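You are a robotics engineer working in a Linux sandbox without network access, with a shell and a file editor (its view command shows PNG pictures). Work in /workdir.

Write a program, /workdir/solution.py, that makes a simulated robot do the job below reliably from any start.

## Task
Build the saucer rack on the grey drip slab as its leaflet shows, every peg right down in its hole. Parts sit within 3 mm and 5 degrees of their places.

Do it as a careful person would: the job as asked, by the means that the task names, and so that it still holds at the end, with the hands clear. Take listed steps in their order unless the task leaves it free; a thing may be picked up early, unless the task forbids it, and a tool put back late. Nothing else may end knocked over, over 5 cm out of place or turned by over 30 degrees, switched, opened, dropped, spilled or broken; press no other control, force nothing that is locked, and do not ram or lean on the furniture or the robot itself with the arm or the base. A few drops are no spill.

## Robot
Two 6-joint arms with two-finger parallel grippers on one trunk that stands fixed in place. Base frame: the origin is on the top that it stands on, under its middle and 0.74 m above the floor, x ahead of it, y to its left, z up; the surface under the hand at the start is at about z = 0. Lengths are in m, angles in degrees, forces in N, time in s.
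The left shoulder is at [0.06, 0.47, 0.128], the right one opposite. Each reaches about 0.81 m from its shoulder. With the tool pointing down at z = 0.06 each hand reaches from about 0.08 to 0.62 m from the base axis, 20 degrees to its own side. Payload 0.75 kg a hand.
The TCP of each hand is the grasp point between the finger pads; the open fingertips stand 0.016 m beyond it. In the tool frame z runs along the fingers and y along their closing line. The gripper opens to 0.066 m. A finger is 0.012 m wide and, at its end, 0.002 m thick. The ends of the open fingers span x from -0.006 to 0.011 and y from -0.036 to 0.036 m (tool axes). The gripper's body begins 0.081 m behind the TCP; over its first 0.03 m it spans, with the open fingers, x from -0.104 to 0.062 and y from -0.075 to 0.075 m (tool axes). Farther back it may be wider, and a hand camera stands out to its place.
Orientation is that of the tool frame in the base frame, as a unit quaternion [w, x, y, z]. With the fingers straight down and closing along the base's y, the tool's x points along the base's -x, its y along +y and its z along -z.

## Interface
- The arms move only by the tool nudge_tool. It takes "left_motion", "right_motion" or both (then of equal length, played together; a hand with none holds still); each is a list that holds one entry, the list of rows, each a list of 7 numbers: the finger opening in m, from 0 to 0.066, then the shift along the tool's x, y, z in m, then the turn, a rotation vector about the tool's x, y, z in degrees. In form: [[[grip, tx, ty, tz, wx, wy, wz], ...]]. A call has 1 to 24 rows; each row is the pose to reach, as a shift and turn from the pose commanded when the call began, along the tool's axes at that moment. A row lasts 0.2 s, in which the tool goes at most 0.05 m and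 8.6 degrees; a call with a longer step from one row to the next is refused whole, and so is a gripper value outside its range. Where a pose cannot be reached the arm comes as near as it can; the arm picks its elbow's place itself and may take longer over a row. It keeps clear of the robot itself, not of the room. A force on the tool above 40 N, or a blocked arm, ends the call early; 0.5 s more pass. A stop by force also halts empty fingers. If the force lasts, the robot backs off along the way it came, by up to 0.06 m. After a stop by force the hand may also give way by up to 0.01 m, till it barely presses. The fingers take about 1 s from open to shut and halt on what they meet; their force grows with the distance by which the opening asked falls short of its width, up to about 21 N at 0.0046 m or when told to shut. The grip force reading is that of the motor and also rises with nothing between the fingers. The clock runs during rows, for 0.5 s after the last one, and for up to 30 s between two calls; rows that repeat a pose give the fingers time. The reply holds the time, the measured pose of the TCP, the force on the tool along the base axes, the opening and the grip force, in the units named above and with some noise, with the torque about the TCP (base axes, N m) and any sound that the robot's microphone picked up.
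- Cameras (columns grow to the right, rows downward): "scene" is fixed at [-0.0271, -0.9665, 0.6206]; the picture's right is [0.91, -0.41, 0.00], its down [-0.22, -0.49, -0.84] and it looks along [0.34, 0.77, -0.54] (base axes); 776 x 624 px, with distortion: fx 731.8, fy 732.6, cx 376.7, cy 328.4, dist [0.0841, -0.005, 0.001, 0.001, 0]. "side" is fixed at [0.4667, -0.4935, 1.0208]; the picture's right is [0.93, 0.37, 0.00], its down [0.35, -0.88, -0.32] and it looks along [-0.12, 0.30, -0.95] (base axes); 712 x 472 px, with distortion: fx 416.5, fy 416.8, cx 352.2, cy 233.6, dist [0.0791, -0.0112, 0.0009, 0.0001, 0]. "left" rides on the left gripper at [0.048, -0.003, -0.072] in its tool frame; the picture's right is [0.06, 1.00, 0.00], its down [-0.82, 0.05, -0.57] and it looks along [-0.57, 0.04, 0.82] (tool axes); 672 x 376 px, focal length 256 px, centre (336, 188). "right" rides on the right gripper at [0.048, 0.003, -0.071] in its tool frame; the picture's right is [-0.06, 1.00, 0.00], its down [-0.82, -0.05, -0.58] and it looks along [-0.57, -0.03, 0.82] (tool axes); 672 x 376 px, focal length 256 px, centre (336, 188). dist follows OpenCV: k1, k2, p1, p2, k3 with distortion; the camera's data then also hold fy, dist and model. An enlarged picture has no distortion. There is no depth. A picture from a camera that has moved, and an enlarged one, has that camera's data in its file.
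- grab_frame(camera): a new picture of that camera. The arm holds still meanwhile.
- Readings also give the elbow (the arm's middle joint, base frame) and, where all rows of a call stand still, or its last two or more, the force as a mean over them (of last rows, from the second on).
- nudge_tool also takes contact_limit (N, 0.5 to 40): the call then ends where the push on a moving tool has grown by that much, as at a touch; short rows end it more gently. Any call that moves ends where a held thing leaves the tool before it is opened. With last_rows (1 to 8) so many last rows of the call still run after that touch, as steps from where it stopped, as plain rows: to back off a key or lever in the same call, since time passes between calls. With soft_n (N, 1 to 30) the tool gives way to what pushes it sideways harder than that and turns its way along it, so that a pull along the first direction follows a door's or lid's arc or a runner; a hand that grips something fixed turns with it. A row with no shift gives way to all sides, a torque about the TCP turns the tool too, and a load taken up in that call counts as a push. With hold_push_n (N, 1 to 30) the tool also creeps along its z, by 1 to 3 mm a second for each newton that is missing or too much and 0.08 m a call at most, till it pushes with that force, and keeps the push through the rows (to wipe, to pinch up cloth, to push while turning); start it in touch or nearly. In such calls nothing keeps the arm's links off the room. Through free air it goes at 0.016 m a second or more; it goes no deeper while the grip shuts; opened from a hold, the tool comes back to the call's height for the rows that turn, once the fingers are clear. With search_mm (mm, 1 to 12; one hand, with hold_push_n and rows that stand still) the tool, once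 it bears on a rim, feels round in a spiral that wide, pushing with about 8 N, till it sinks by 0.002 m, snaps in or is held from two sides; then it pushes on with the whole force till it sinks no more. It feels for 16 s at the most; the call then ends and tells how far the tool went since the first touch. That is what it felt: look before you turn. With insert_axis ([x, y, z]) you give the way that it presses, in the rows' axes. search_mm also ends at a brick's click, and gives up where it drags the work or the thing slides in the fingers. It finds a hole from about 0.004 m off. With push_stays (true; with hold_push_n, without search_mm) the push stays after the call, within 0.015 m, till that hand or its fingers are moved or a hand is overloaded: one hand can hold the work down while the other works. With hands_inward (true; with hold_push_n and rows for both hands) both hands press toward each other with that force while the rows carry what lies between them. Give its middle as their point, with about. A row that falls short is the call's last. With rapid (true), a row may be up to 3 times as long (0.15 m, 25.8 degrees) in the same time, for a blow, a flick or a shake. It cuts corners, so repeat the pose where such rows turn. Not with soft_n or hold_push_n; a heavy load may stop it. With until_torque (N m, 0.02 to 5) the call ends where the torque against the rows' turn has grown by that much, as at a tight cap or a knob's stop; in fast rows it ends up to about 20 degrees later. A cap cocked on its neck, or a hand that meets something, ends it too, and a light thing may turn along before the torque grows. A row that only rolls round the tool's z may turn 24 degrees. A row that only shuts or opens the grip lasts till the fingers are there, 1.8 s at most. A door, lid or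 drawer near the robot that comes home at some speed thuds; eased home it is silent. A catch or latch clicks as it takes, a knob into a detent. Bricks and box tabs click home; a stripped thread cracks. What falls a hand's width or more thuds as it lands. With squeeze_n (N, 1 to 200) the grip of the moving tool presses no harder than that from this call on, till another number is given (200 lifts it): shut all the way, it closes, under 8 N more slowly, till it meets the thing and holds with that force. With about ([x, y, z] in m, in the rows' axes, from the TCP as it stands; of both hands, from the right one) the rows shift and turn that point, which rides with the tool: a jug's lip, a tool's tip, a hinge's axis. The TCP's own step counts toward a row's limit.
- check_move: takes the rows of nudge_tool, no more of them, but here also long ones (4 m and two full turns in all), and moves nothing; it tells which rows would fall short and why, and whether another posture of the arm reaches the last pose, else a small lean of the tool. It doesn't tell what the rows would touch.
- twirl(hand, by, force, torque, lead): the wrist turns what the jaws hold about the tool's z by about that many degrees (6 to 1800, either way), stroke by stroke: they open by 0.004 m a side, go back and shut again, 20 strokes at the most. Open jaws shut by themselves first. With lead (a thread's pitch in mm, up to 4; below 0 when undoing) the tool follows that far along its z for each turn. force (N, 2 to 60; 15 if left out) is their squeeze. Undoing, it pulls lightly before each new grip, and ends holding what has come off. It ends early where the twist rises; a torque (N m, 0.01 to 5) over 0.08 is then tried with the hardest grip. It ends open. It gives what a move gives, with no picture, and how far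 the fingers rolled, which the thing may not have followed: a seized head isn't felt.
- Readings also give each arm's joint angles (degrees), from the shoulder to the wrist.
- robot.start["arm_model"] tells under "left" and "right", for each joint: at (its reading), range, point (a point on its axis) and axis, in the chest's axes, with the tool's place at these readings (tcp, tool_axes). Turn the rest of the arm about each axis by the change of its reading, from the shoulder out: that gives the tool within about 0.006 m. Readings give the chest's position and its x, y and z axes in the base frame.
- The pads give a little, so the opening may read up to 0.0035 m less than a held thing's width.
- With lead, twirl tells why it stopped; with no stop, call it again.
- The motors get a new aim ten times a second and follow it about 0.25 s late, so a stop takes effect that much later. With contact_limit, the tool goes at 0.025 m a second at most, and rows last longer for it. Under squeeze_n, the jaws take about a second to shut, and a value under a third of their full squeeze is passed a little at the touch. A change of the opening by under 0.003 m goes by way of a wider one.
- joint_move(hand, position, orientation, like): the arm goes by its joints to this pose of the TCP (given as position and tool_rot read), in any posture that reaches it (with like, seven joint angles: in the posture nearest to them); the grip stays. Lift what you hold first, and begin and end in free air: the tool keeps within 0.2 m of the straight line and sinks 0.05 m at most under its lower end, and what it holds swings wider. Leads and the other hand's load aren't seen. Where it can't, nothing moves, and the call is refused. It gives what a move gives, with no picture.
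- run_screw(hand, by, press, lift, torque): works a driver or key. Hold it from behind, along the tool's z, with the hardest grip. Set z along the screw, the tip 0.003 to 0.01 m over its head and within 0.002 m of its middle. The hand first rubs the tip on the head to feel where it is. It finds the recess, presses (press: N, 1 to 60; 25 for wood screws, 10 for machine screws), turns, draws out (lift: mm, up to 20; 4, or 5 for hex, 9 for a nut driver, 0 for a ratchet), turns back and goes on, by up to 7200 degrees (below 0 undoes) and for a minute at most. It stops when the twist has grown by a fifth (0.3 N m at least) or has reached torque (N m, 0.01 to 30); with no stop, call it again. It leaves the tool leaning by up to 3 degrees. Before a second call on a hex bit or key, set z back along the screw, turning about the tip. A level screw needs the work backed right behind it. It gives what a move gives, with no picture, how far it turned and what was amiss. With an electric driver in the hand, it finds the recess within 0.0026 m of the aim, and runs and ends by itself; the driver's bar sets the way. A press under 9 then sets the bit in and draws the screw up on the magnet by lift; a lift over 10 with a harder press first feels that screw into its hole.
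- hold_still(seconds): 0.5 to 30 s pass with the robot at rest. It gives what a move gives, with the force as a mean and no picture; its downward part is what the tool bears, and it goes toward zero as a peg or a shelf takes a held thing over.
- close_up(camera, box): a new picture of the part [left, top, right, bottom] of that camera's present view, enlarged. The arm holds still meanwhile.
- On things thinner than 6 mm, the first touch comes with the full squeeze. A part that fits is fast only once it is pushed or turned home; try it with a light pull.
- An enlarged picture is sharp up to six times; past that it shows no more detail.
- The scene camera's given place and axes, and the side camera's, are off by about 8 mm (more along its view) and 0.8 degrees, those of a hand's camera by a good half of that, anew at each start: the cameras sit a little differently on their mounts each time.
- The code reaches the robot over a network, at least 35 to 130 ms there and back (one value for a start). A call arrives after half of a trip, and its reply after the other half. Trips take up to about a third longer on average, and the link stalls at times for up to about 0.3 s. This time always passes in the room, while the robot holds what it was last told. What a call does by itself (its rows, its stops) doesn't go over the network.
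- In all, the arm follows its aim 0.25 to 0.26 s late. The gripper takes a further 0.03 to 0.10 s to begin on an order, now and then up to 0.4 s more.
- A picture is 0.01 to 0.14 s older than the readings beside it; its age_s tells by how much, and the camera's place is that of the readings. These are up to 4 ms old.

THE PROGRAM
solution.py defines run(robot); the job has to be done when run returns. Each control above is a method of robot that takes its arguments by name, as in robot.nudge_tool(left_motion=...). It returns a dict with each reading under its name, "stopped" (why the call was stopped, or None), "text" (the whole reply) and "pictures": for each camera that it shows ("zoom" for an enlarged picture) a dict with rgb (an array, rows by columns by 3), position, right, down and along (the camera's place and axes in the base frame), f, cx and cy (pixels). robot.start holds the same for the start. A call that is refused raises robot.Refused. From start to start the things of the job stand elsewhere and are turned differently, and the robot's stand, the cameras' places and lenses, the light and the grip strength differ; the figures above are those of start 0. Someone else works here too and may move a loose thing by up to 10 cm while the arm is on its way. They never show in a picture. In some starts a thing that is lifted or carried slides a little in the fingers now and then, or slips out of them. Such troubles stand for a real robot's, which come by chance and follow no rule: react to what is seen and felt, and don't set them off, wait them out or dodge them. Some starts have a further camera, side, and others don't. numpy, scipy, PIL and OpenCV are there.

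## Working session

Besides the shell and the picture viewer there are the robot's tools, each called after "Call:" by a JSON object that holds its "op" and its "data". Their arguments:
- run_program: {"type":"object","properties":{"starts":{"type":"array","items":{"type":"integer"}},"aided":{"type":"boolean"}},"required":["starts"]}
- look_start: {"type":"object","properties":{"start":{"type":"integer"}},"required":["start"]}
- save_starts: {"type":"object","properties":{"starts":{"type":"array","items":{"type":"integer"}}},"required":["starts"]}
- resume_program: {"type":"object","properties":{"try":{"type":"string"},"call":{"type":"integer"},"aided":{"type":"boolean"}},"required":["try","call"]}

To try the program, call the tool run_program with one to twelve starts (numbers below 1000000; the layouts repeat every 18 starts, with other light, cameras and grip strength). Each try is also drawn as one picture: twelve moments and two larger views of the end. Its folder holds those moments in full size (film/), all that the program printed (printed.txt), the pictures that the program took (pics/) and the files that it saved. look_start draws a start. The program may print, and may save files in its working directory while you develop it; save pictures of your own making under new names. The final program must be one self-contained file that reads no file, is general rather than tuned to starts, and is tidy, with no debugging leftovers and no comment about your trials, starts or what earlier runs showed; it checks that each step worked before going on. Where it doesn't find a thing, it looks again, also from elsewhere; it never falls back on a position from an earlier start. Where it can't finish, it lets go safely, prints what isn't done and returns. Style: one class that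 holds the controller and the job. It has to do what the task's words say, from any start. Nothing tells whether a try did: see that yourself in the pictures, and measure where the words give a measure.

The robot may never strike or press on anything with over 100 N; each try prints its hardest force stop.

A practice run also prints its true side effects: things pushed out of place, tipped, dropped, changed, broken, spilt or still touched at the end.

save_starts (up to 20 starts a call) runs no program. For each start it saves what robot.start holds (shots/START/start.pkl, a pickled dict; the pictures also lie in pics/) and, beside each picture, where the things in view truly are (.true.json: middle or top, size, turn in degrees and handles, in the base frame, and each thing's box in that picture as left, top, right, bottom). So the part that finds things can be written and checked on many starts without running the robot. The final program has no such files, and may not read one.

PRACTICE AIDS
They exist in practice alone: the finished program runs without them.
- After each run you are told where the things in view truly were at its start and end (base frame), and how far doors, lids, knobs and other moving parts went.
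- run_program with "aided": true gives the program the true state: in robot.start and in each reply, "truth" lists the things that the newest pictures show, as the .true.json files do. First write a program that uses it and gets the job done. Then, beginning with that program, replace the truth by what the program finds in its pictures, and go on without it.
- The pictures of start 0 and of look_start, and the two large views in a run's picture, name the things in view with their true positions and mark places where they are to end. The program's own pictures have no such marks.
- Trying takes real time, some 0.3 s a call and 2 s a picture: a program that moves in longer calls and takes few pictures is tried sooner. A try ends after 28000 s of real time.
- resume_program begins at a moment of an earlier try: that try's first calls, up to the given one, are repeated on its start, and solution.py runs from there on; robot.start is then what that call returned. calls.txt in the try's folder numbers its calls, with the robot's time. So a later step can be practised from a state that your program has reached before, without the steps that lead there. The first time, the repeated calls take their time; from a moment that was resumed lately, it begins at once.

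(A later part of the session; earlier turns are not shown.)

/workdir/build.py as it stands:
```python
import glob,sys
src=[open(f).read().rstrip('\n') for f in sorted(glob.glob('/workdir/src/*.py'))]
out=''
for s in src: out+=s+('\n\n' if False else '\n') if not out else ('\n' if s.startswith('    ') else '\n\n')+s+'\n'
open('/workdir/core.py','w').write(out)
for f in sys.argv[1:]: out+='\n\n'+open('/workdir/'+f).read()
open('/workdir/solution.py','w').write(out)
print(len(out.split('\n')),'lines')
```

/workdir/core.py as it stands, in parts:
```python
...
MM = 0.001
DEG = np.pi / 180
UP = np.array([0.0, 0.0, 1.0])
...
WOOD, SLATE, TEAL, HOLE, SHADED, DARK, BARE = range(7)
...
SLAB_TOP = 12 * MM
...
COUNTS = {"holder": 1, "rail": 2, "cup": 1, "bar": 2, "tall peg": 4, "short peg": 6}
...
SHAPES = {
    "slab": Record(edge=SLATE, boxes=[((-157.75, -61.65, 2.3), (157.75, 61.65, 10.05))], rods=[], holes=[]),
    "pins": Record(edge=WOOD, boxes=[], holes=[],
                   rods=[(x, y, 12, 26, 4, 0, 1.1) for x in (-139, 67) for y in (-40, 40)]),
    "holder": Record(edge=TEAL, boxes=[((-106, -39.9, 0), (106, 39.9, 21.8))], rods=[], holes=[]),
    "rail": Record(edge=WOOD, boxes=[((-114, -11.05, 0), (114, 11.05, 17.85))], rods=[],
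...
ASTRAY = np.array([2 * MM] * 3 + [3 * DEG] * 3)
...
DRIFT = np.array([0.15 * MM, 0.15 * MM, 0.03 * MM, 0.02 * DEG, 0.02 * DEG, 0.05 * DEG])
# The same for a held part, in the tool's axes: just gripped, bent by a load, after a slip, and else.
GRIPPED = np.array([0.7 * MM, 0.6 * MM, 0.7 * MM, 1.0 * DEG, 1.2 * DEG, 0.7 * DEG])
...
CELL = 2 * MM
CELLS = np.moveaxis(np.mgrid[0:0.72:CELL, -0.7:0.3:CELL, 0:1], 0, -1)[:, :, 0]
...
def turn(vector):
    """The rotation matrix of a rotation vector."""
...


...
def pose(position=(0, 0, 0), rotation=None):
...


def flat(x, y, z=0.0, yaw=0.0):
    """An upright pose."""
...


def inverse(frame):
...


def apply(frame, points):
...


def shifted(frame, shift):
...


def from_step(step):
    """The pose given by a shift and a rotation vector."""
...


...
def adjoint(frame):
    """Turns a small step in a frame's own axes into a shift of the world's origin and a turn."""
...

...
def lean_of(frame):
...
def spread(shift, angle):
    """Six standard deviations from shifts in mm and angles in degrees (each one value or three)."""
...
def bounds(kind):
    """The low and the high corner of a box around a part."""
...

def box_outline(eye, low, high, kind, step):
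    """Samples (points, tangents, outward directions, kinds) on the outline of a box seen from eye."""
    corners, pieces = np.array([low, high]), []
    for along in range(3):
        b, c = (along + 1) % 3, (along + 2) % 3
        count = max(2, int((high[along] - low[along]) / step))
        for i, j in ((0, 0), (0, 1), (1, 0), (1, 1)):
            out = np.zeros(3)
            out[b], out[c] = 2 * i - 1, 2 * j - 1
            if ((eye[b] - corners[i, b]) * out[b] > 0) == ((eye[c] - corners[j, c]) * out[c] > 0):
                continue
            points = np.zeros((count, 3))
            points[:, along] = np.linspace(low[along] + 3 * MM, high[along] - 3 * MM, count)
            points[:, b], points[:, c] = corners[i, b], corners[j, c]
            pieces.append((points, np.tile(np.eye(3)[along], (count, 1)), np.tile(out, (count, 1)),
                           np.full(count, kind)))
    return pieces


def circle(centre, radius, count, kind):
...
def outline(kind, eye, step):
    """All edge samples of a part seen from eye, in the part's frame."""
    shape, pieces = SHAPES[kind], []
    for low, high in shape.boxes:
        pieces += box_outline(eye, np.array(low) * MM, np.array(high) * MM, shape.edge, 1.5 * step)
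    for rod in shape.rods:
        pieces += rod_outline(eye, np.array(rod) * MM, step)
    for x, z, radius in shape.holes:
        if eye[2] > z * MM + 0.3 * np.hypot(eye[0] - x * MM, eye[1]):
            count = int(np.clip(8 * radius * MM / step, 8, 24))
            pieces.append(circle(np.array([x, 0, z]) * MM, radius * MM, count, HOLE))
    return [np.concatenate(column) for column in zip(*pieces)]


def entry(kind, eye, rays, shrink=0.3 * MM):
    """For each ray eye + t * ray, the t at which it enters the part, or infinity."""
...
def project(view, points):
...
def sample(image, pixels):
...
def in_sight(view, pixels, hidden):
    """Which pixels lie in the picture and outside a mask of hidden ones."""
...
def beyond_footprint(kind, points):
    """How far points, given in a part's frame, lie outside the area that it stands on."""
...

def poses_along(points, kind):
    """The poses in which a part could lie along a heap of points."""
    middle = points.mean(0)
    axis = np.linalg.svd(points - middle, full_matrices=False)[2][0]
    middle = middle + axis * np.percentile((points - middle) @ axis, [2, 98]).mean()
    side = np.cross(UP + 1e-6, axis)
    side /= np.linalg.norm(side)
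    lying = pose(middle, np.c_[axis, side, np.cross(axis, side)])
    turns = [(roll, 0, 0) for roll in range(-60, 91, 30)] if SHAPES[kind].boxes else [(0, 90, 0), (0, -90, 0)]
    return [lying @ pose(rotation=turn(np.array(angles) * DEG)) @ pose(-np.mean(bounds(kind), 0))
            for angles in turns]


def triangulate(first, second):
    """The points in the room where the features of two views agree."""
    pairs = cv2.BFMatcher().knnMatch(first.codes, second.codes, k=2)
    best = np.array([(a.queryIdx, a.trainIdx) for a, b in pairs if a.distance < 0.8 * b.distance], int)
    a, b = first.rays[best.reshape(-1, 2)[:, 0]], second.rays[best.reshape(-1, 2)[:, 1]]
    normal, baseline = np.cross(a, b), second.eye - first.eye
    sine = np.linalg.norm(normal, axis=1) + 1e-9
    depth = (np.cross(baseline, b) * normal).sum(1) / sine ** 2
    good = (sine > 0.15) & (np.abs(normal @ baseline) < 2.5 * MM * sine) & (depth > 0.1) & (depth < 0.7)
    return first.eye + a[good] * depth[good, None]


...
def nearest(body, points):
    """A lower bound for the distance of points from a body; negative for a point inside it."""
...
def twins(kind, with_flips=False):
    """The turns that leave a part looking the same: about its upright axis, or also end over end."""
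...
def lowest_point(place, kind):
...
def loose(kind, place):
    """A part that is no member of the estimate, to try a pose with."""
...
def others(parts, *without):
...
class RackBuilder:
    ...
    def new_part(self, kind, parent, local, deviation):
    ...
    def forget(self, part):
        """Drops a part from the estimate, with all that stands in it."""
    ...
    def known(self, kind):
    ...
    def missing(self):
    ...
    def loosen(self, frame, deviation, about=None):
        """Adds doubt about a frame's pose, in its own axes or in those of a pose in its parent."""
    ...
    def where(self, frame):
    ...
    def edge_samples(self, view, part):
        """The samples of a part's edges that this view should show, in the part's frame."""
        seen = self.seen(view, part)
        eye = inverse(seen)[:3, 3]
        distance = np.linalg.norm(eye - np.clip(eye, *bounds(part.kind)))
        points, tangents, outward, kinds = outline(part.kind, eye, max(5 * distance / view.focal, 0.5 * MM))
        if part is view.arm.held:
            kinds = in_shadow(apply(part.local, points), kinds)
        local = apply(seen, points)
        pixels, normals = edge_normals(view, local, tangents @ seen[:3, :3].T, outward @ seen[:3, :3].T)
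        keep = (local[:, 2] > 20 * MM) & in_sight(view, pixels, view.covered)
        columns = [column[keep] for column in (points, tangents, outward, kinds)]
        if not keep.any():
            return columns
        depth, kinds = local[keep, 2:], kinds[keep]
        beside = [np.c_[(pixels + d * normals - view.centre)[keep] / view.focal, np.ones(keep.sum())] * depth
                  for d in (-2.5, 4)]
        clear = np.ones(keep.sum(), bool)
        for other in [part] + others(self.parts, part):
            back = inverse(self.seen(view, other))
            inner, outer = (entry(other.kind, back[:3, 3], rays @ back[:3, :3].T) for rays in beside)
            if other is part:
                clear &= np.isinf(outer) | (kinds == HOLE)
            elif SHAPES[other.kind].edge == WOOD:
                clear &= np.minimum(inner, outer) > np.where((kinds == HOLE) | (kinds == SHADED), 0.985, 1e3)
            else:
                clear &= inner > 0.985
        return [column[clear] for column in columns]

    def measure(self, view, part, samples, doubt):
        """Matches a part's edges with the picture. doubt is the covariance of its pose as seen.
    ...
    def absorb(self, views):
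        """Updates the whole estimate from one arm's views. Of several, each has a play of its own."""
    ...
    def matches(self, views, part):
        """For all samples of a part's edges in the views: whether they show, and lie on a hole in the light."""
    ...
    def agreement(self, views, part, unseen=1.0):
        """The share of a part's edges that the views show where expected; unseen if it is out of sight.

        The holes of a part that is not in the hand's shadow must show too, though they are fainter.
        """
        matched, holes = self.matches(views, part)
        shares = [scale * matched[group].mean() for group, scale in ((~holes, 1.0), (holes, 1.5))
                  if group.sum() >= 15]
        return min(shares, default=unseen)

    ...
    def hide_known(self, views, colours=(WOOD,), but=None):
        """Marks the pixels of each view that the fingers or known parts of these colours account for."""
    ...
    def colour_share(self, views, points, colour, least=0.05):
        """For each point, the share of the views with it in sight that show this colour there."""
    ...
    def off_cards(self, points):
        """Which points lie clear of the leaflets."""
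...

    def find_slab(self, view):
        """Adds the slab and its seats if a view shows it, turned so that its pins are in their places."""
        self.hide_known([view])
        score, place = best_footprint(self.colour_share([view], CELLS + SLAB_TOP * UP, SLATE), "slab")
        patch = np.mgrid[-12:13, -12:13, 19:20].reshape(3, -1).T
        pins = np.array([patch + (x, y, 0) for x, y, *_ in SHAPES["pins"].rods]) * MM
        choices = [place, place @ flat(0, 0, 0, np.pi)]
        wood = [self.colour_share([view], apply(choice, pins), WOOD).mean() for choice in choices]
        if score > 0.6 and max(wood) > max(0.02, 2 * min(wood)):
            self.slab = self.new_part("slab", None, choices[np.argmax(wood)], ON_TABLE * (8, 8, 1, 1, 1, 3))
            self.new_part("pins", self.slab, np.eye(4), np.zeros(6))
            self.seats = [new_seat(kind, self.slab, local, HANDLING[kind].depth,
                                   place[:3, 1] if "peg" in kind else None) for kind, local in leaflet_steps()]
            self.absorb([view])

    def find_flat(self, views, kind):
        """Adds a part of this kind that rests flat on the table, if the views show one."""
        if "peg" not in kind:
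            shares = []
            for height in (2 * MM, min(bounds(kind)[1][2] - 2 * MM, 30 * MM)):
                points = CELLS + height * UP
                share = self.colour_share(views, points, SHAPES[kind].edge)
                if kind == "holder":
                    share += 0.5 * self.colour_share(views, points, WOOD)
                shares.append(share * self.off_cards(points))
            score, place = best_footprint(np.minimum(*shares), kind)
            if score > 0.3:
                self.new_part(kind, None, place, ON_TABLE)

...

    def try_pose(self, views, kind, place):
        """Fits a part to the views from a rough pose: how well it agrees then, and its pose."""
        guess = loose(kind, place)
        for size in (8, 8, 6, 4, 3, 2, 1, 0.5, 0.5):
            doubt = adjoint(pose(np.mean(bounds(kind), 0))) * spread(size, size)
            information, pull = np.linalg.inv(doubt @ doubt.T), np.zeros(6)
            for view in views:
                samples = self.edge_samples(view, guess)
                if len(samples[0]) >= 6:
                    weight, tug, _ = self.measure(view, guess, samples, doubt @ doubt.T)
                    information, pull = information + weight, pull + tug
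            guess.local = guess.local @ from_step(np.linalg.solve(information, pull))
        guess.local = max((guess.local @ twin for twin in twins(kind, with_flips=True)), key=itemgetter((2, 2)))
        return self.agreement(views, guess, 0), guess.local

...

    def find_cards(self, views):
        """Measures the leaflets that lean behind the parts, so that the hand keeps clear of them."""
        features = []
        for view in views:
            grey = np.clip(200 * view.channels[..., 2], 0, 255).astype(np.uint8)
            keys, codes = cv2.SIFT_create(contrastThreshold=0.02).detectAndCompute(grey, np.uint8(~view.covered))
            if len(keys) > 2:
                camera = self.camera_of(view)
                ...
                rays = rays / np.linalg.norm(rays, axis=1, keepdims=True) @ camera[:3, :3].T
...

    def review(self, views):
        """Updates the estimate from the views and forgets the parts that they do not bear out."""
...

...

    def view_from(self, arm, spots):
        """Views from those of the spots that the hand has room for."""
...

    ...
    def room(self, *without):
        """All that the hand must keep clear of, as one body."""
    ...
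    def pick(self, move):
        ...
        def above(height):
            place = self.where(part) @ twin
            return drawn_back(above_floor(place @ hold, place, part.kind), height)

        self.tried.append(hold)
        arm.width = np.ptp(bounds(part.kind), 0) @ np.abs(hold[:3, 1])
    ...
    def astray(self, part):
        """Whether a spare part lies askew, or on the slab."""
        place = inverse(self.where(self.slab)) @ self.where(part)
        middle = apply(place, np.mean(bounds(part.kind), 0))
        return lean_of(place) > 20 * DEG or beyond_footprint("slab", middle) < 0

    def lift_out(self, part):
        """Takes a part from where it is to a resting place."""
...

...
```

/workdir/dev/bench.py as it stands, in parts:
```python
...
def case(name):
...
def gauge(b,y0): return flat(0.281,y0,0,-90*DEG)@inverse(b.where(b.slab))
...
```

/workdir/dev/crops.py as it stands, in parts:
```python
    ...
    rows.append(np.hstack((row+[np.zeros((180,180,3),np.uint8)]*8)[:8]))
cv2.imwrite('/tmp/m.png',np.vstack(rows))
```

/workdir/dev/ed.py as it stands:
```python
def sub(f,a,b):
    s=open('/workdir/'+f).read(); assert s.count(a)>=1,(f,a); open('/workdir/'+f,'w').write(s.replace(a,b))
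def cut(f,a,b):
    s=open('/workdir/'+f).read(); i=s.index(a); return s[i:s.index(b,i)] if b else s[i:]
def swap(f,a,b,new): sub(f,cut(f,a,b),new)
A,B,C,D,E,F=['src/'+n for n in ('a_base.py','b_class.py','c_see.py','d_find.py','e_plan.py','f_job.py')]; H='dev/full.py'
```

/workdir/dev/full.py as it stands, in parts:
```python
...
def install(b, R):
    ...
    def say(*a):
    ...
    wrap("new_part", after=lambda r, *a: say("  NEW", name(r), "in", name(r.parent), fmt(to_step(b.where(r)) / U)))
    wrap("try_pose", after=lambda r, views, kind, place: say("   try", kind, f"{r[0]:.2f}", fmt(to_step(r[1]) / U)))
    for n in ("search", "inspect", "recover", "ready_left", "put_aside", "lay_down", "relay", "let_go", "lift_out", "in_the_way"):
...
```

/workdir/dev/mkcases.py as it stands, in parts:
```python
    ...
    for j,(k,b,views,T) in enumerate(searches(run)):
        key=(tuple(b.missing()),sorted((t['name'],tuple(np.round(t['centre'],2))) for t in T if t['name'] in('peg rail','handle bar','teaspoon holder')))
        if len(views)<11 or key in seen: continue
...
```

```bash
cd /workdir/dev; cat > e1.py <<'EOF'
from ed import *
sub(A,'''        if eye[2] > z * MM + 0.3 * np.hypot(eye[0] - x * MM, eye[1]):''','''        if eye[2] > z * MM + (0.3 if shape.boxes else 0.8) * np.hypot(eye[0] - x * MM, eye[1]):''')
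swap(A,'def poses_along(','def triangulate(','''def poses_along(points, kind, rolls):
    """The poses in which a part could lie along a heap of points; a rail or bar at each of the rolls."""
    middle = points.mean(0)
    axis = np.linalg.svd(points - middle, full_matrices=False)[2][0]
    middle = middle + axis * np.percentile((points - middle) @ axis, [2, 98]).mean()
    side = np.cross(UP + 1e-6, axis)
    side /= np.linalg.norm(side)
    lying = pose(middle, np.c_[axis, side, np.cross(axis, side)])
    turns = [(roll, 0, 0) for roll in rolls] if SHAPES[kind].boxes else [(0, 90, 0), (0, -90, 0)]
    return [lying @ pose(rotation=turn(np.array(angles) * DEG)) @ pose(-centre_of(kind)) for angles in turns]


''')
sub(A,'''def box_outline(''','''def centre_of(kind):
    return np.mean(bounds(kind), 0)


def box_outline(''')
for f in (D,F): sub(f,'np.mean(bounds(kind), 0)' if f==D else 'np.mean(bounds(part.kind), 0)','centre_of(kind)' if f==D else 'centre_of(part.kind)')
sub(D,'''                shares.append(share * self.off_cards(points))''','''                shares.append(share * self.off_cards(points) * ~self.over_slab(points))''')
sub(D,'''    def find_slab(self, view):''','''    def over_slab(self, points):
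        return beyond_footprint("slab", apply(inverse(self.where(self.slab)), points)) < 0

    def find_slab(self, view):''')
swap(D,'    def try_pose(','    def find_cards(','''    def try_pose(self, views, kind, place, freedom=ANY_WAY):
        """Fits a part to the views from a rough pose: how well it agrees then, and its pose."""
        guess = loose(kind, place)
        for size in (8, 8, 6, 4, 3, 2, 1, 0.5, 0.5):
            doubt = adjoint(pose(centre_of(kind), guess.local[:3, :3].T)) * size * freedom
            information, pull = np.linalg.inv(doubt @ doubt.T), np.zeros(6)
            for view in views:
                samples = self.edge_samples(view, guess)
                if len(samples[0]) >= 6:
                    weight, tug, _ = self.measure(view, guess, samples, doubt @ doubt.T)
                    information, pull = information + weight, pull + tug
            guess.local = guess.local @ from_step(np.linalg.solve(information, pull))
        guess.local = max((guess.local @ twin for twin in twins(kind, with_flips=True)), key=itemgetter((2, 2)))
        return self.agreement(views, guess, 0), guess.local

    def can_lie(self, kind, place):
        """Whether a part in this pose would be above the table and inside nothing that is known."""
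        middle = apply(place, [centre_of(kind)])
        return lowest_point(place, kind) > -3 * MM and nearest(self.room(), middle) > MM

    def mouth_shows(self, views, place):
        """Above zero where a lying cup seems to face as in this pose: its inside is darker than its wall."""
        _, radius, length = bounds("cup")[1]
        votes = []
        for view in views:
            seen = self.seen(view, loose("cup", place))
            eye = inverse(seen)[:3, 3]
            wall = radius * eye * (1, 1, 0) / np.hypot(*eye[:2]) + np.linspace(0.2, 0.8, 8)[:, None] * length * UP
            for height, sign in ((0, -1), (length, 1)):
                pixels = project(view, apply(seen, [circle(height * UP, radius / 2, 8, WOOD)[0], wall]))
                if sign * (eye[2] - height) > 0.15 * np.linalg.norm(eye) and in_sight(view, pixels, view.covered).all():
                    end, side = sample(view.channels[..., 2], pixels).mean(1)
                    votes.append(sign * (0.7 - end / side))
        return sum(votes)

    def fits_along(self, views, kind, heap):
        """The poses of a part along a heap of points that the views bear out, each with its merit.

        One in which the part lies level on the table or on the slab is likelier than one askew.
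        """
        floor = SLAB_TOP * self.over_slab(heap.mean(0))
        guesses = [(shifted(place, (floor - lowest_point(place, kind)) * UP), LEVEL, 1.05)
                   for place in poses_along(heap * (1, 1, 0), kind, (0, 90))]
        guesses += [(place, ANY_WAY, 1.0) for place in poses_along(heap, kind, range(-60, 91, 30))]
        for guess, freedom, weight in guesses:
            score, place = self.try_pose(views, kind, guess, freedom)
            if score > 0.7 and self.can_lie(kind, place):
                if kind == "cup" and abs(place[2, 2]) < 0.7:
                    weight += 0.1 * np.sign(self.mouth_shows(views, place))
                yield weight * self.matches(views, loose(kind, place))[0].sum(), place

    def find_fallen(self, views, kind):
        """Adds a part of this kind in any pose, where the views agree on wood that nothing explains."""
        if kind != "holder":
            voxels = np.array([CELLS[::2, ::2] + height * UP for height in np.arange(4 * MM, 0.13, 2 * CELL)])
            stray = [(self.colour_share(views, layer, WOOD, least=2) > 0.75) & self.off_cards(layer)
                     for layer in voxels]
            labels = ndimage.label(ndimage.binary_dilation(stray, iterations=2))[0] * np.array(stray)
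            sizes = np.bincount(labels.ravel())[1:]
            fits = [fit for label in np.argsort(-sizes)[:5] if sizes[label] > 15
                    for fit in self.fits_along(views, kind, voxels[labels == label + 1])]
            if fits:
                self.new_part(kind, None, max(fits, key=itemgetter(0))[1], ASTRAY)

''')
sub(A,'''# The same for a held part,''','''# How freely a fit may shift and turn a part about the table's axes: in any way, or keeping it level.
ANY_WAY = np.array([MM] * 3 + [DEG] * 3)
LEVEL = ANY_WAY * (1, 1, 0.05, 0.02, 0.02, 1)
# Standard deviations for a held part,''')
swap(D,'    def review(','    def view_from(','''    def review(self, views, doubted=()):
        """Updates the estimate from the views and forgets the parts that they do not bear out."""
        self.absorb(views)
        for part in others(self.parts, views[0].arm.held):
            least = 0.7 if any(part is other for other in doubted) else 0.4
            if part.kind in COUNTS and self.agreement(views, part) < least:
                self.forget(part)

    def recognise(self, views):
        """Adds the parts that the views show and that the estimate lacks."""
        for view in views:
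            if self.slab is None:
                self.find_slab(view)
        if self.slab is None:
            return
        self.review(views)
        if not self.cards:
            self.find_cards(views)
        for finder in (self.find_seated, self.find_flat, self.find_seated, self.find_fallen):
            before = list(self.parts)
            for kind in self.missing():
                self.hide_known(views)
                finder(views, kind)
            found = others(self.parts, *before)
            if found:
                self.review(views, [part for part in found if part.parent is None and part.kind != "holder"])
        self.hide_known(views)
        self.bare = np.maximum(self.bare, self.colour_share(views, CELLS, BARE) > 0.5)

''')
swap(F,'''        place = inverse(self.where(self.slab)) @ self.where(part)
        middle''','    def lift_out','''        place = self.where(part)
        return lean_of(place) > 20 * DEG or self.over_slab(apply(place, centre_of(part.kind)))

''')
sub(H,'lambda r, views, kind, place: say("   try"','lambda r, views, kind, place, *a: say("   try"')
EOF
python3 e1.py; cd ..; python3 build.py; cd dev; export OMP_NUM_THREADS=1; timeout 570 python3 bench.py 014_108 014_110 014_113 014_116 > /tmp/a.txt 2>&1 & timeout 570 python3 bench.py 014_119 014_12 > /tmp/b.txt 2>&1; wait; cat /tmp/a.txt /tmp/b.txt
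```

```text
1933 lines
014_108_0 22 ['rail'] 57s 
014_108_3 11  6s  rail in None [ 295. -468.    9.] lean 0 agree 0.74 | err [-0.1 -0.  -0.3] tilt 180
014_108_4 11  6s  bar in None [ 493. -518.    6.] lean 0 agree 0.87 | err [ 0.3 -0.3 -0.3] tilt 0
014_108_5 11  13s  cup in None [ 149. -279.   41.] lean 0 agree 0.96 | err [ 0.4 -0.4  0.8] tilt 0 axis [ 0. -0.  1.]
014_108_6 11  16s  cup in None [ 174. -343.   26.] lean 90 agree 1.00 | err [-0.   0.  -0.7] tilt 90 axis [ 0.73 -0.69  0.  ]
014_110_0 11  5s  rail in None [ 456. -262.    9.] lean 0 agree 0.97 | err [-0.2  0.2 -0.2] tilt 0
014_110_1 11  5s  rail in slab [ 242. -215.   21.] lean 0 agree 1.00 | err [0.6 0.3 0. ] tilt 0
014_113_0 11  6s  rail in None [ 381. -161.    9.] lean 0 agree 0.93 | err [ 0.1  0.4 -0.2] tilt 180
014_113_1 11  20s  bar in None [ 382. -389.    5.] lean 15 agree 0.84 | err [ 2.  -0.4 -0.5] tilt 0
014_113_2 11  14s  cup in None [ 226. -467.   26.] lean 89 agree 0.95 | err [-0.6 -0.2 -0.6] tilt 90 axis [-0.86  0.52  0.01]
014_113_3 11  14s  cup in None [ 278. -468.   39.] lean 180 agree 0.96 | err [-0.3 -0.9 -1.2] tilt 180 axis [-0. -0. -1.]
014_116_0 11  6s  rail in None [ 464. -305.    9.] lean 0 agree 0.98 | err [-0.1 -0.3 -0.1] tilt 0
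014_116_1 11  24s  rail in None [ 329. -196.   39.] lean 0 agree 1.00 | err [ 0.2 -0.4 -0.3] tilt 0
014_116_2 11  20s  bar in None [ 339. -335.   18.] lean 3 agree 0.82 | err [-0.  -0.9 -0.2] tilt 0
014_119_0 11  6s  rail in None [ 384. -208.    9.] lean 0 agree 0.99 | err [ 0.3  0.3 -0.1] tilt 0
014_119_1 11  6s  rail in None [ 386. -170.    9.] lean 0 agree 0.99 | err [ 0.1 -0.  -0.2] tilt 0
014_119_2 11  6s  bar in None [ 492. -254.    6.] lean 0 agree 1.00 | err [ 0.3 -0.  -0.1] tilt 0
014_119_3 22  38s  cup in None [ 503. -428.   27.] lean 91 agree 0.94 | err [ 0.6 -0.2 -0. ] tilt 90 axis [ 0.35  0.94 -0.01]
014_122_0 11  6s  rail in None [ 381. -157.    9.] lean 0 agree 0.94 | err [ 0.1  0.3 -0.2] tilt 0
014_122_1 11  6s  bar in None [ 416. -366.    6.] lean 0 agree 0.88 | err [-0.2 -0.1 -0.2] tilt 0
014_122_2 22 ['cup'] 18s 
014_123_0 11  6s  rail in None [ 385. -155.    9.] lean 0 agree 0.95 | err [ 0.4  0.3 -0.2] tilt 0
014_123_1 11  6s  rail in None [452. -88.   9.] lean 0 agree 1.00 | err [ 0.1 -0.1 -0.2] tilt 0
014_123_2 11 ['bar'] 12s 
014_123_3 11  11s  cup in None [ 266. -432.   26.] lean 90 agree 1.00 | err [ 0.5 -0.1 -0.7] tilt 90 axis [0.05 1.   0.01]
014_125_0 11  20s  rail in None [ 377. -259.   14.] lean 68 agree 0.77 | err [2.8 0.  3.4] tilt 90
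014_125_2 11  5s  rail in None [ 466. -143.    9.] lean 0 agree 1.00 | err [ 0.3 -0.1 -0.2] tilt 0
014_125_3 11  6s  bar in None [ 411. -469.    6.] lean 0 agree 0.89 | err [-0.5  0.4 -0.2] tilt 0
014_125_4 11  14s  cup in None [ 468. -597.   26.] lean 89 agree 0.99 | err [ 0.3 -0.7 -1.3] tilt 90 axis [-0.99 -0.15  0.01]
014_125_5 11  11s  cup in None [ 282. -418.   51.] lean 179 agree 1.00 | err [-0.2 -0.6 -1.5] tilt 180 axis [-0.01 -0.02 -1.  ]
```

```bash
cd /workdir/dev; cat > hyp1.py <<'EOF'
from bench import *
for name in sys.argv[1:]:
    b,views,T,y0=case(name); G=gauge(b,y0); views=views[:11]; kind=b.missing()[0]; b.review(views); b.hide_known(views); tp=b.try_pose; print(name)
    def logged(views,kind,place,freedom):
        s,P=tp(views,kind,place,freedom); m,h=b.matches(views,loose(kind,P))
        if len(m) and m[~h].mean()>0.6:
            c=apply(G@P,centre_of(kind)); t=min(T,key=lambda t:np.linalg.norm(t['centre']-c))
            print(f'  {"level" if freedom is LEVEL else "free "} lean {lean_of(place)/DEG:.0f}->{lean_of(P)/DEG:.0f} outline {m[~h].mean():.2f}/{(~h).sum()} holes {m[h].sum()}/{h.sum()} err',((c-t['centre'])*1e3).round(1),t['tilt'])
        return s,P
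    b.try_pose=logged; b.find_fallen(views,kind)
EOF
export OMP_NUM_THREADS=1; python3 hyp1.py 014_108_0 014_125_0 013_104_0 > /tmp/a.txt & python3 hyp1.py 014_113_1 014_123_2 014_113_3 014_119_3; wait; cat /tmp/a.txt
```

```text
014_113_1
  level lean 0->1 outline 0.70/150 holes 97/102 err [0.3 0.3 0.9] 0
  level lean 90->89 outline 0.69/153 holes 2/69 err [ 0.4 -0.4  4.1] 0
  free  lean 60->10 outline 0.83/155 holes 95/102 err [1.2 0.1 0.3] 0
  free  lean 31->16 outline 0.85/156 holes 98/102 err [1.6 0.1 0.4] 0
  free  lean 9->16 outline 0.85/156 holes 98/102 err [1.6 0.1 0.4] 0
  free  lean 31->16 outline 0.85/156 holes 98/102 err [1.6 0.1 0.4] 0
  free  lean 60->17 outline 0.86/156 holes 99/102 err [1.6 0.1 0.5] 0
  free  lean 90->18 outline 0.87/156 holes 99/102 err [1.7 0.1 0.5] 0
014_123_2
  level lean 0->1 outline 0.65/144 holes 84/93 err [-0.1 -0.4  0.3] 0
  level lean 90->90 outline 0.61/147 holes 0/0 err [-0.2 -1.2  3.1] 0
  free  lean 60->21 outline 0.68/145 holes 83/92 err [ 0.8 -1.6  0.8] 0
  free  lean 30->19 outline 0.69/145 holes 83/92 err [ 0.8 -1.5  0.7] 0
  free  lean 2->19 outline 0.68/145 holes 83/92 err [ 0.8 -1.5  0.6] 0
  free  lean 30->18 outline 0.69/145 holes 83/92 err [ 0.8 -1.5  0.4] 0
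  free  lean 60->7 outline 0.68/144 holes 81/93 err [-0.2 -0.2  0. ] 0
  free  lean 90->89 outline 0.67/150 holes 8/72 err [ 0.4 -1.2  1.7] 0
014_113_3
  free  lean 12->0 outline 0.96/230 holes 9/72 err [-0.5 -0.5  0. ] 180
  free  lean 168->180 outline 0.96/228 holes 0/0 err [-0.5 -0.5 -0.5] 180
014_119_3
014_108_0
  level lean 90->90 outline 0.95/250 holes 0/0 err [ 1.   0.4 -2.2] 90
  free  lean 60->63 outline 0.65/252 holes 0/0 err [2.  0.3 4.2] 90
  free  lean 30->39 outline 0.85/258 holes 34/264 err [-2.5 -0.2  5.2] 90
  free  lean 2->39 outline 0.83/258 holes 30/272 err [-2.9 -0.   6. ] 90
  free  lean 30->67 outline 0.77/248 holes 109/285 err [-5.5  0.2  8.7] 90
  free  lean 60->67 outline 0.79/247 holes 113/285 err [-4.6 -0.1  7.1] 90
  free  lean 90->69 outline 0.62/254 holes 0/0 err [2.2 0.6 1.9] 90
014_125_0
  level lean 0->6 outline 0.84/252 holes 37/294 err [-2.5  0.1  6.2] 90
  level lean 90->88 outline 0.91/250 holes 0/0 err [-1.4 -0.1  4.4] 90
  free  lean 60->75 outline 0.91/249 holes 134/297 err [0.8 0.2 0. ] 90
  free  lean 30->75 outline 0.91/249 holes 133/297 err [0.7 0.2 0.4] 90
  free  lean 1->46 outline 0.71/256 holes 0/150 err [-2.  -0.2  7.1] 90
  free  lean 30->46 outline 0.71/256 holes 0/150 err [-2.  -0.2  7.1] 90
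  free  lean 60->65 outline 0.78/239 holes 0/0 err [ 2.9 -0.   4.2] 90
  free  lean 90->65 outline 0.79/243 holes 0/0 err [ 2.9 -0.   4.1] 90
013_104_0
  free  lean 60->89 outline 0.69/196 holes 20/172 err [-3.4  0.5  3.8] 146
  free  lean 4->89 outline 0.67/193 holes 25/170 err [-3.7  0.   4.3] 146
  free  lean 60->34 outline 0.99/194 holes 197/304 err [ 0.1  0.3 -0.4] 146
  free  lean 90->48 outline 0.98/184 holes 33/300 err [ 0.1  0.3 -0.9] 146
```

```bash
cd /workdir/dev; cat > e1.py <<'EOF'
from ed import *
swap(A,'''    for x, z, radius in shape.holes:
        if eye[2]''','''    return [np.concatenate(column) for column in zip(*pieces)]


def entry''','''    for x, top, radius in np.reshape(shape.holes, (-1, 3)) * MM:
        z = 0 if shape.boxes and eye[2] < 0 else top
        if (eye[2] - z) * (1 if z else -1) > (0.3 if shape.boxes else 0.8) * np.hypot(eye[0] - x, eye[1]):
            pieces.append(circle(np.array([x, 0, z]), radius, int(np.clip(8 * radius / step, 8, 24)), HOLE))
''')
sub(A,'(1, 1, 0.05, 0.02, 0.02, 1)','(1, 1, 0.002, 0.001, 0.001, 1)')
sub(C,'(holes, 1.5))','(holes, 2.0))')
swap(D,'''        guesses = [(shifted(place, (floor''','''        for guess, freedom''','''        low = heap[heap[:, 2] < floor + 2 * bounds(kind)[1][1] + CELL] * (1, 1, 0)
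        guesses = [(shifted(place, (floor - lowest_point(place, kind)) * UP), LEVEL, 1.3)
                   for place in (poses_along(low, kind, (0, 90)) if len(low) > 10 else ())]
        guesses += [(place, ANY_WAY, 1.0) for place in poses_along(heap, kind, range(-60, 91, 30))]
''')
sub(D,'if score > 0.7 and self.can_lie','if score * weight > 0.7 and self.can_lie')
sub(D,'least = 0.7 if any','least = 0.55 if any')
EOF
python3 e1.py; cd ..; python3 build.py; cd dev; export OMP_NUM_THREADS=1; timeout 570 python3 bench.py 014_108_0 014_113_1 014_116_2 012_67 012_70 012_71 011 > /tmp/a.txt 2>&1 & timeout 570 python3 bench.py 014_119_3 014_123_2 014_125_0 013 012_79 012_83 014_108_5 014_113_3 > /tmp/b.txt 2>&1; wait; cat /tmp/a.txt /tmp/b.txt
```

```text
1934 lines
011_63_0 11  6s  rail in None [ 381. -198.    9.] lean 0 agree 0.90 | err [-0.   0.4 -0.2] tilt 0
011_63_1 11  6s  bar in None [ 355. -403.    6.] lean 0 agree 0.73 | err [ 0.3 -0.2 -0.2] tilt 0
012_67_0 11  10s  short peg in None [365. -60.  12.] lean 79 agree 0.97 | err [-0.   0.1  0.6] tilt 79
012_67_1 11  18s  holder in None [397.  17.  11.] lean 0 agree 0.95 | err [ 35.1 -14.3 -50.1] tilt 15
      tall peg in holder [476.  -2.  61.] lean 14 agree 0.89 | err [ 0.  -0.6  0.3] tilt 14
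      tall peg in holder [344.   4.  61.] lean 14 agree 0.80 | err [ 0.4 -0.3  0.1] tilt 14
      tall peg in holder [434.  44.  61.] lean 14 agree 0.83 | err [-0.1 -1.   0.4] tilt 14
      tall peg in holder [362.  31.  61.] lean 16 agree 0.68 | err [-0.2 -0.5  0.3] tilt 15
      short peg in None [476.  65.  37.] lean 8 agree 0.85 | err [2.  1.8 1.7] tilt 0
012_67_3 11  3s 
012_70_0 11  6s  rail in None [ 361. -219.    9.] lean 0 agree 0.80 | err [-0.3  0.4 -0.2] tilt 180
012_70_1 11  3s 
012_71_0 11  5s  rail in None [ 440. -238.    9.] lean 0 agree 0.93 | err [ 0.3 -0.2 -0.2] tilt 0
012_71_1 11  8s  short peg in None [ 262. -155.   47.] lean 0 agree 0.96 | err [0.4 0.4 0.4] tilt 0
012_71_2 11  9s  tall peg in None [ 265. -328.   18.] lean 89 agree 0.96 | err [-0.2  0.3  1.2] tilt 90
012_71_3 11  2s 
014_108_0 11  19s  rail in None [ 372. -184.   12.] lean 70 agree 0.84 | err [-0.6 -0.8  0.8] tilt 90
014_113_1 11  6s  bar in None [ 381. -389.    6.] lean 0 agree 0.70 | err [ 0.6 -0.3 -0.2] tilt 0
014_116_2 11  16s  bar in None [ 339. -335.   18.] lean 3 agree 0.82 | err [-0.  -0.9 -0.2] tilt 0
012_79_0 11  6s  rail in None [440. -65.   9.] lean 0 agree 0.99 | err [ 0.4  0.1 -0.2] tilt 0
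012_79_1 11  9s  short peg in None [ 287. -160.   18.] lean 90 agree 0.98 | err [-0.7 -0.4  0.7] tilt 90
012_79_2 11  3s 
012_83_0 11  6s  rail in None [ 454. -200.    9.] lean 0 agree 0.98 | err [ 0.2  0.5 -0.1] tilt 0
012_83_1 11  10s  short peg in None [297. -98.  18.] lean 89 agree 1.00 | err [-0.2 -0.   0.6] tilt 90
012_83_2 11  3s 
013_104_0 11  21s  rail in None [ 358. -158.   13.] lean 34 agree 0.99 | err [ 0.2 -0.  -0.8] tilt 146
013_90_0 11  2s 
014_108_5 11  10s  cup in None [ 149. -279.   41.] lean 0 agree 1.00 | err [ 0.4 -0.4  0.8] tilt 0 axis [ 0. -0.  1.]
014_113_3 11  11s  cup in None [ 278. -468.   39.] lean 180 agree 0.96 | err [-0.3 -0.9 -1.2] tilt 180 axis [-0. -0. -1.]
014_119_3 11  12s  cup in None [ 503. -428.   27.] lean 91 agree 0.97 | err [ 0.7 -0.  -0. ] tilt 90 axis [ 0.35  0.94 -0.01]
014_123_2 11  5s  bar in None [ 407. -385.    6.] lean 0 agree 0.66 | err [ 0.1 -0.6 -0.2] tilt 0
014_125_0 11  17s  rail in None [ 377. -259.   14.] lean 68 agree 0.78 | err [3.  0.1 3.1] tilt 90
```

```bash
cd /workdir/dev; cat > e1.py <<'EOF'
from ed import *
sub(A,'''ANY_WAY = np.array([MM] * 3 + [DEG] * 3)
LEVEL = ANY_WAY * (1, 1, 0.002, 0.001, 0.001, 1)''','''ANY_WAY = np.ones(6)
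LEVEL = np.array([1, 1, 0.002, 0.001, 0.001, 1])''')
sub(D,'* size * freedom','* spread(size, size) * freedom')
sub(D,'loose(kind, place))[0].sum(), place\n','loose(kind, place))[0].sum(), place, freedom\n')
sub(D,'each with its merit.','with merit and freedom.')
sub(D,'''                self.new_part(kind, None, max(fits, key=itemgetter(0))[1], ASTRAY)''','''                _, place, freedom = max(fits, key=itemgetter(0))
                part = self.new_part(kind, None, place, np.zeros(6))
                self.loosen(part, ASTRAY * freedom, pose(apply(place, centre_of(kind))))''')
EOF
python3 e1.py; cd ..; python3 build.py; cd dev; export OMP_NUM_THREADS=1; timeout 570 python3 bench.py 014_108_0 014_116_2 014_108_6 012_71_2 > /tmp/a.txt 2>&1 & timeout 570 python3 bench.py 014_119_3 014_125_0 014_113_2 012_83_1 > /tmp/b.txt 2>&1; wait; cat /tmp/a.txt /tmp/b.txt
```

```text
1936 lines
012_71_2 11  9s  tall peg in None [ 265. -328.   17.] lean 90 agree 0.95 | err [-0.1  0.2 -0.2] tilt 90
014_108_0 11  19s  rail in None [ 372. -184.   12.] lean 70 agree 0.83 | err [-0.6 -0.8  0.8] tilt 90
014_108_6 11  12s  cup in None [ 174. -343.   27.] lean 90 agree 1.00 | err [-0.   0.1 -0.3] tilt 90 axis [ 0.73 -0.69 -0.  ]
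014_116_2 11  17s  bar in None [ 339. -335.   18.] lean 0 agree 0.79 | err [-0.1 -0.7 -0.3] tilt 0
012_83_1 11  9s  short peg in None [297. -98.  17.] lean 90 agree 1.00 | err [-0.   0.1 -0. ] tilt 90
014_113_2 11  12s  cup in None [ 226. -467.   27.] lean 90 agree 0.95 | err [-0.6 -0.  -0.2] tilt 90 axis [-0.86  0.51  0.  ]
014_119_3 11  12s  cup in None [ 503. -428.   27.] lean 90 agree 0.97 | err [ 0.7 -0.  -0.1] tilt 90 axis [ 0.34  0.94 -0.  ]
014_125_0 11 ['rail'] 18s 
```

```bash
cd /workdir/dev; export OMP_NUM_THREADS=1; sed -i 's/>0.6:/>0.5 or freedom is LEVEL and len(m) and m.mean()>0.3:/' hyp1.py; python3 hyp1.py 014_108_0 > /tmp/a.txt & python3 hyp1.py 014_125_0; wait; cat /tmp/a.txt
cat > crops2.py <<'EOF'
from bench import *
rows=[]
for name in sys.argv[1:]:
    b,views,T,y0=case(name); views=views[:11]; b.review(views); t=[t for t in T if t['name']=='peg rail' and t['tilt']==90][-1]; print(name,t)
    P=inverse(gauge(b,y0))@flat(*t['centre'],t['yaw']*DEG)@pose(rotation=turn([np.pi/2,0,0]))@pose(-centre_of('rail')); g=loose('rail',P); row=[]
    for v in views:
        l=apply(b.seen(v,g),centre_of('rail')); q=project(v,l); s=b.edge_samples(v,g)
        if l[2]>0.05 and in_sight(v,q,v.covered) and len(s[0])>6:
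            q=np.rint(q); im=cv2.getRectSubPix(v.rgb,(61,61),tuple(map(float,q)))[...,::-1]; im=cv2.resize(np.clip(im*(220/v.arm.white.mean()),0,255).astype(np.uint8),None,fx=5,fy=5,interpolation=cv2.INTER_CUBIC)
            for p,ok in zip(project(v,apply(b.seen(v,g),s[0])),b.measure(v,g,s,np.zeros((6,6)))[2]): cv2.circle(im,tuple(int(round(x)) for x in (p-q+30.5)*5-0.5),2,(0,255,0) if ok else (0,0,255),-1)
            row.append(im)
    rows.append(np.hstack((row+[np.zeros((305,305,3),np.uint8)]*5)[:5]))
cv2.imwrite('/tmp/m.png',np.vstack(rows))
EOF
python3 crops2.py 014_108_0 014_125_0
```

```text
014_125_0
  level lean 0->0 outline 0.92/249 holes 50/294 err [ 1.5  0.3 -2. ] 90
  level lean 90->90 outline 0.98/249 holes 86/243 err [1.4 0.  0.1] 90
  free  lean 60->75 outline 0.91/249 holes 134/297 err [0.8 0.2 0. ] 90
  free  lean 30->75 outline 0.91/249 holes 133/297 err [0.7 0.2 0.4] 90
  free  lean 1->46 outline 0.71/256 holes 0/150 err [-2.  -0.2  7.1] 90
  free  lean 30->46 outline 0.71/256 holes 0/150 err [-2.  -0.2  7.1] 90
  free  lean 60->65 outline 0.78/239 holes 0/0 err [ 2.9 -0.   4.2] 90
  free  lean 90->78 outline 0.93/249 holes 136/297 err [ 1.3 -0.1 -0.8] 90
014_108_0
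  level lean 0->0 outline 0.92/249 holes 28/295 err [ 0.7  0.1 -2.1] 90
  level lean 90->90 outline 0.96/248 holes 64/258 err [ 0.3  0.2 -0.1] 90
  free  lean 60->63 outline 0.65/252 holes 0/0 err [2.  0.3 4.2] 90
  free  lean 30->39 outline 0.85/258 holes 34/264 err [-2.5 -0.2  5.2] 90
  free  lean 2->39 outline 0.83/258 holes 30/272 err [-2.9 -0.   6. ] 90
  free  lean 30->67 outline 0.77/248 holes 109/285 err [-5.5  0.2  8.7] 90
  free  lean 60->67 outline 0.79/247 holes 113/285 err [-4.6 -0.1  7.1] 90
  free  lean 90->69 outline 0.62/254 holes 0/0 err [2.2 0.6 1.9] 90
014_108_0 {'name': 'peg rail', 'centre': [0.373, -0.183, 0.011], 'size': [0.228, 0.022, 0.018], 'yaw': 96.0, 'tilt': 90, 'foot_top_z': [0.0, 0.022]}
014_125_0 {'name': 'peg rail', 'centre': [0.374, -0.259, 0.011], 'size': [0.228, 0.022, 0.018], 'yaw': -92.0, 'tilt': 90, 'foot_top_z': [0.0, 0.022]}
```

View /tmp/m.png

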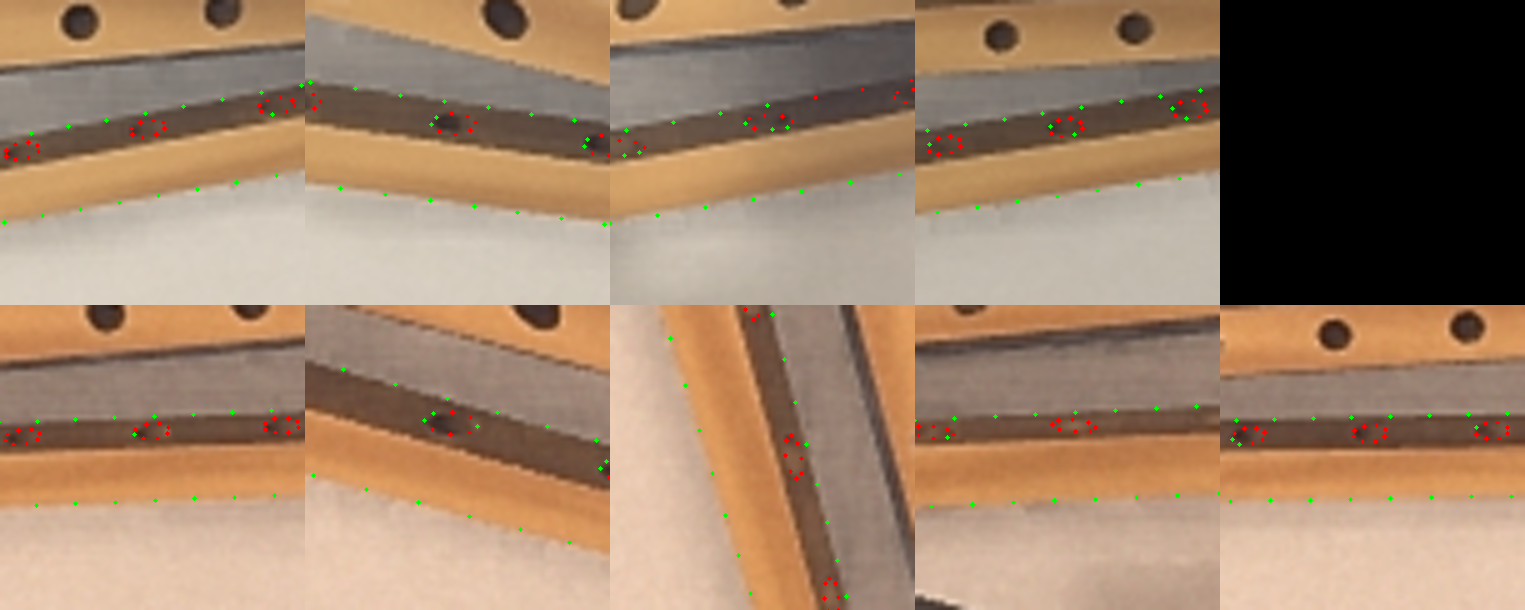

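```bash
cd /workdir/dev; cat > e1.py <<'EOF'
from ed import *
swap(A,'''    for x, top, radius in np.reshape(shape.holes''','''    return [np.concatenate(column) for column in zip(*pieces)]


def entry''','''    for x, z, radius in np.reshape(shape.holes, (-1, 3)) * MM:
        if eye[2] > z + 0.3 * np.hypot(eye[0] - x, eye[1]):
            pieces.append(circle(np.array([x, 0, z]), radius, int(np.clip(8 * radius / step, 8, 24)), HOLE))
''')
sub(C,'''        keep = (local[:, 2] > 20 * MM) & in_sight(view, pixels, view.covered)
''','''        faces_up = part is view.arm.held or self.where(part)[2, 2] > 0.5
        keep = (local[:, 2] > 20 * MM) & in_sight(view, pixels, view.covered) & ((kinds != HOLE) | faces_up)
''')
EOF
python3 e1.py; cd ..; python3 build.py; cd dev; export OMP_NUM_THREADS=1; timeout 570 python3 bench.py 014_108 014_116_2 014_113 013_104 > /tmp/a.txt 2>&1 & timeout 570 python3 bench.py 014_119_3 014_125 014_123 014_116_1 > /tmp/b.txt 2>&1; wait; cat /tmp/a.txt /tmp/b.txt
```

```text
1936 lines
013_104_0 11  22s  rail in None [ 358. -158.   13.] lean 34 agree 0.99 | err [ 0.2 -0.  -0.8] tilt 146
014_108_0 11  19s  rail in None [ 373. -183.   11.] lean 90 agree 0.97 | err [-0.1 -0.1 -0.1] tilt 90
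014_108_3 11  6s  rail in None [ 295. -468.    9.] lean 0 agree 0.74 | err [-0.1 -0.  -0.3] tilt 180
014_108_4 11  6s  bar in None [ 493. -518.    6.] lean 0 agree 0.87 | err [ 0.3 -0.3 -0.3] tilt 0
014_108_5 11  10s  cup in None [ 149. -279.   41.] lean 0 agree 1.00 | err [ 0.4 -0.4  0.8] tilt 0 axis [ 0. -0.  1.]
014_108_6 11  13s  cup in None [ 174. -343.   27.] lean 90 agree 1.00 | err [-0.   0.1 -0.3] tilt 90 axis [ 0.73 -0.69 -0.  ]
014_113_0 11  6s  rail in None [ 381. -161.    9.] lean 0 agree 0.93 | err [ 0.1  0.4 -0.2] tilt 180
014_113_1 11  6s  bar in None [ 381. -389.    6.] lean 0 agree 0.70 | err [ 0.6 -0.3 -0.2] tilt 0
014_113_2 11  13s  cup in None [ 226. -467.   27.] lean 90 agree 0.95 | err [-0.6 -0.  -0.2] tilt 90 axis [-0.86  0.51  0.  ]
014_113_3 11  13s  cup in None [ 278. -468.   39.] lean 180 agree 0.96 | err [-0.3 -0.9 -1.2] tilt 180 axis [-0. -0. -1.]
014_116_2 11  18s  bar in None [ 339. -335.   18.] lean 0 agree 0.79 | err [-0.1 -0.7 -0.3] tilt 0
014_116_1 11  21s  rail in None [ 329. -196.   39.] lean 0 agree 1.00 | err [ 0.2 -0.4 -0.3] tilt 0
014_119_3 11  12s  cup in None [ 503. -428.   27.] lean 90 agree 0.97 | err [ 0.7 -0.  -0.1] tilt 90 axis [ 0.34  0.94 -0.  ]
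014_123_0 11  6s  rail in None [ 385. -155.    9.] lean 0 agree 0.95 | err [ 0.4  0.3 -0.2] tilt 0
014_123_1 11  6s  rail in None [452. -88.   9.] lean 0 agree 1.00 | err [ 0.1 -0.1 -0.2] tilt 0
014_123_2 11  5s  bar in None [ 407. -385.    6.] lean 0 agree 0.66 | err [ 0.1 -0.6 -0.2] tilt 0
014_123_3 11  10s  cup in None [ 265. -432.   27.] lean 90 agree 1.00 | err [ 0.5  0.1 -0.2] tilt 90 axis [0.06 1.   0.  ]
014_125_0 11  18s  rail in None [ 375. -259.   11.] lean 90 agree 0.97 | err [0.5 0.1 0. ] tilt 90
014_125_2 11  6s  rail in None [ 466. -143.    9.] lean 0 agree 1.00 | err [ 0.3 -0.1 -0.2] tilt 0
014_125_3 11  6s  bar in None [ 411. -469.    6.] lean 0 agree 0.89 | err [-0.5  0.3 -0.2] tilt 0
014_125_4 11  13s  cup in None [ 468. -596.   27.] lean 90 agree 1.00 | err [-0.3 -0.2 -0.2] tilt 90 axis [-0.99 -0.16 -0.  ]
014_125_5 11  10s  cup in None [ 282. -418.   51.] lean 179 agree 1.00 | err [-0.2 -0.6 -1.5] tilt 180 axis [-0.01 -0.02 -1.  ]
```

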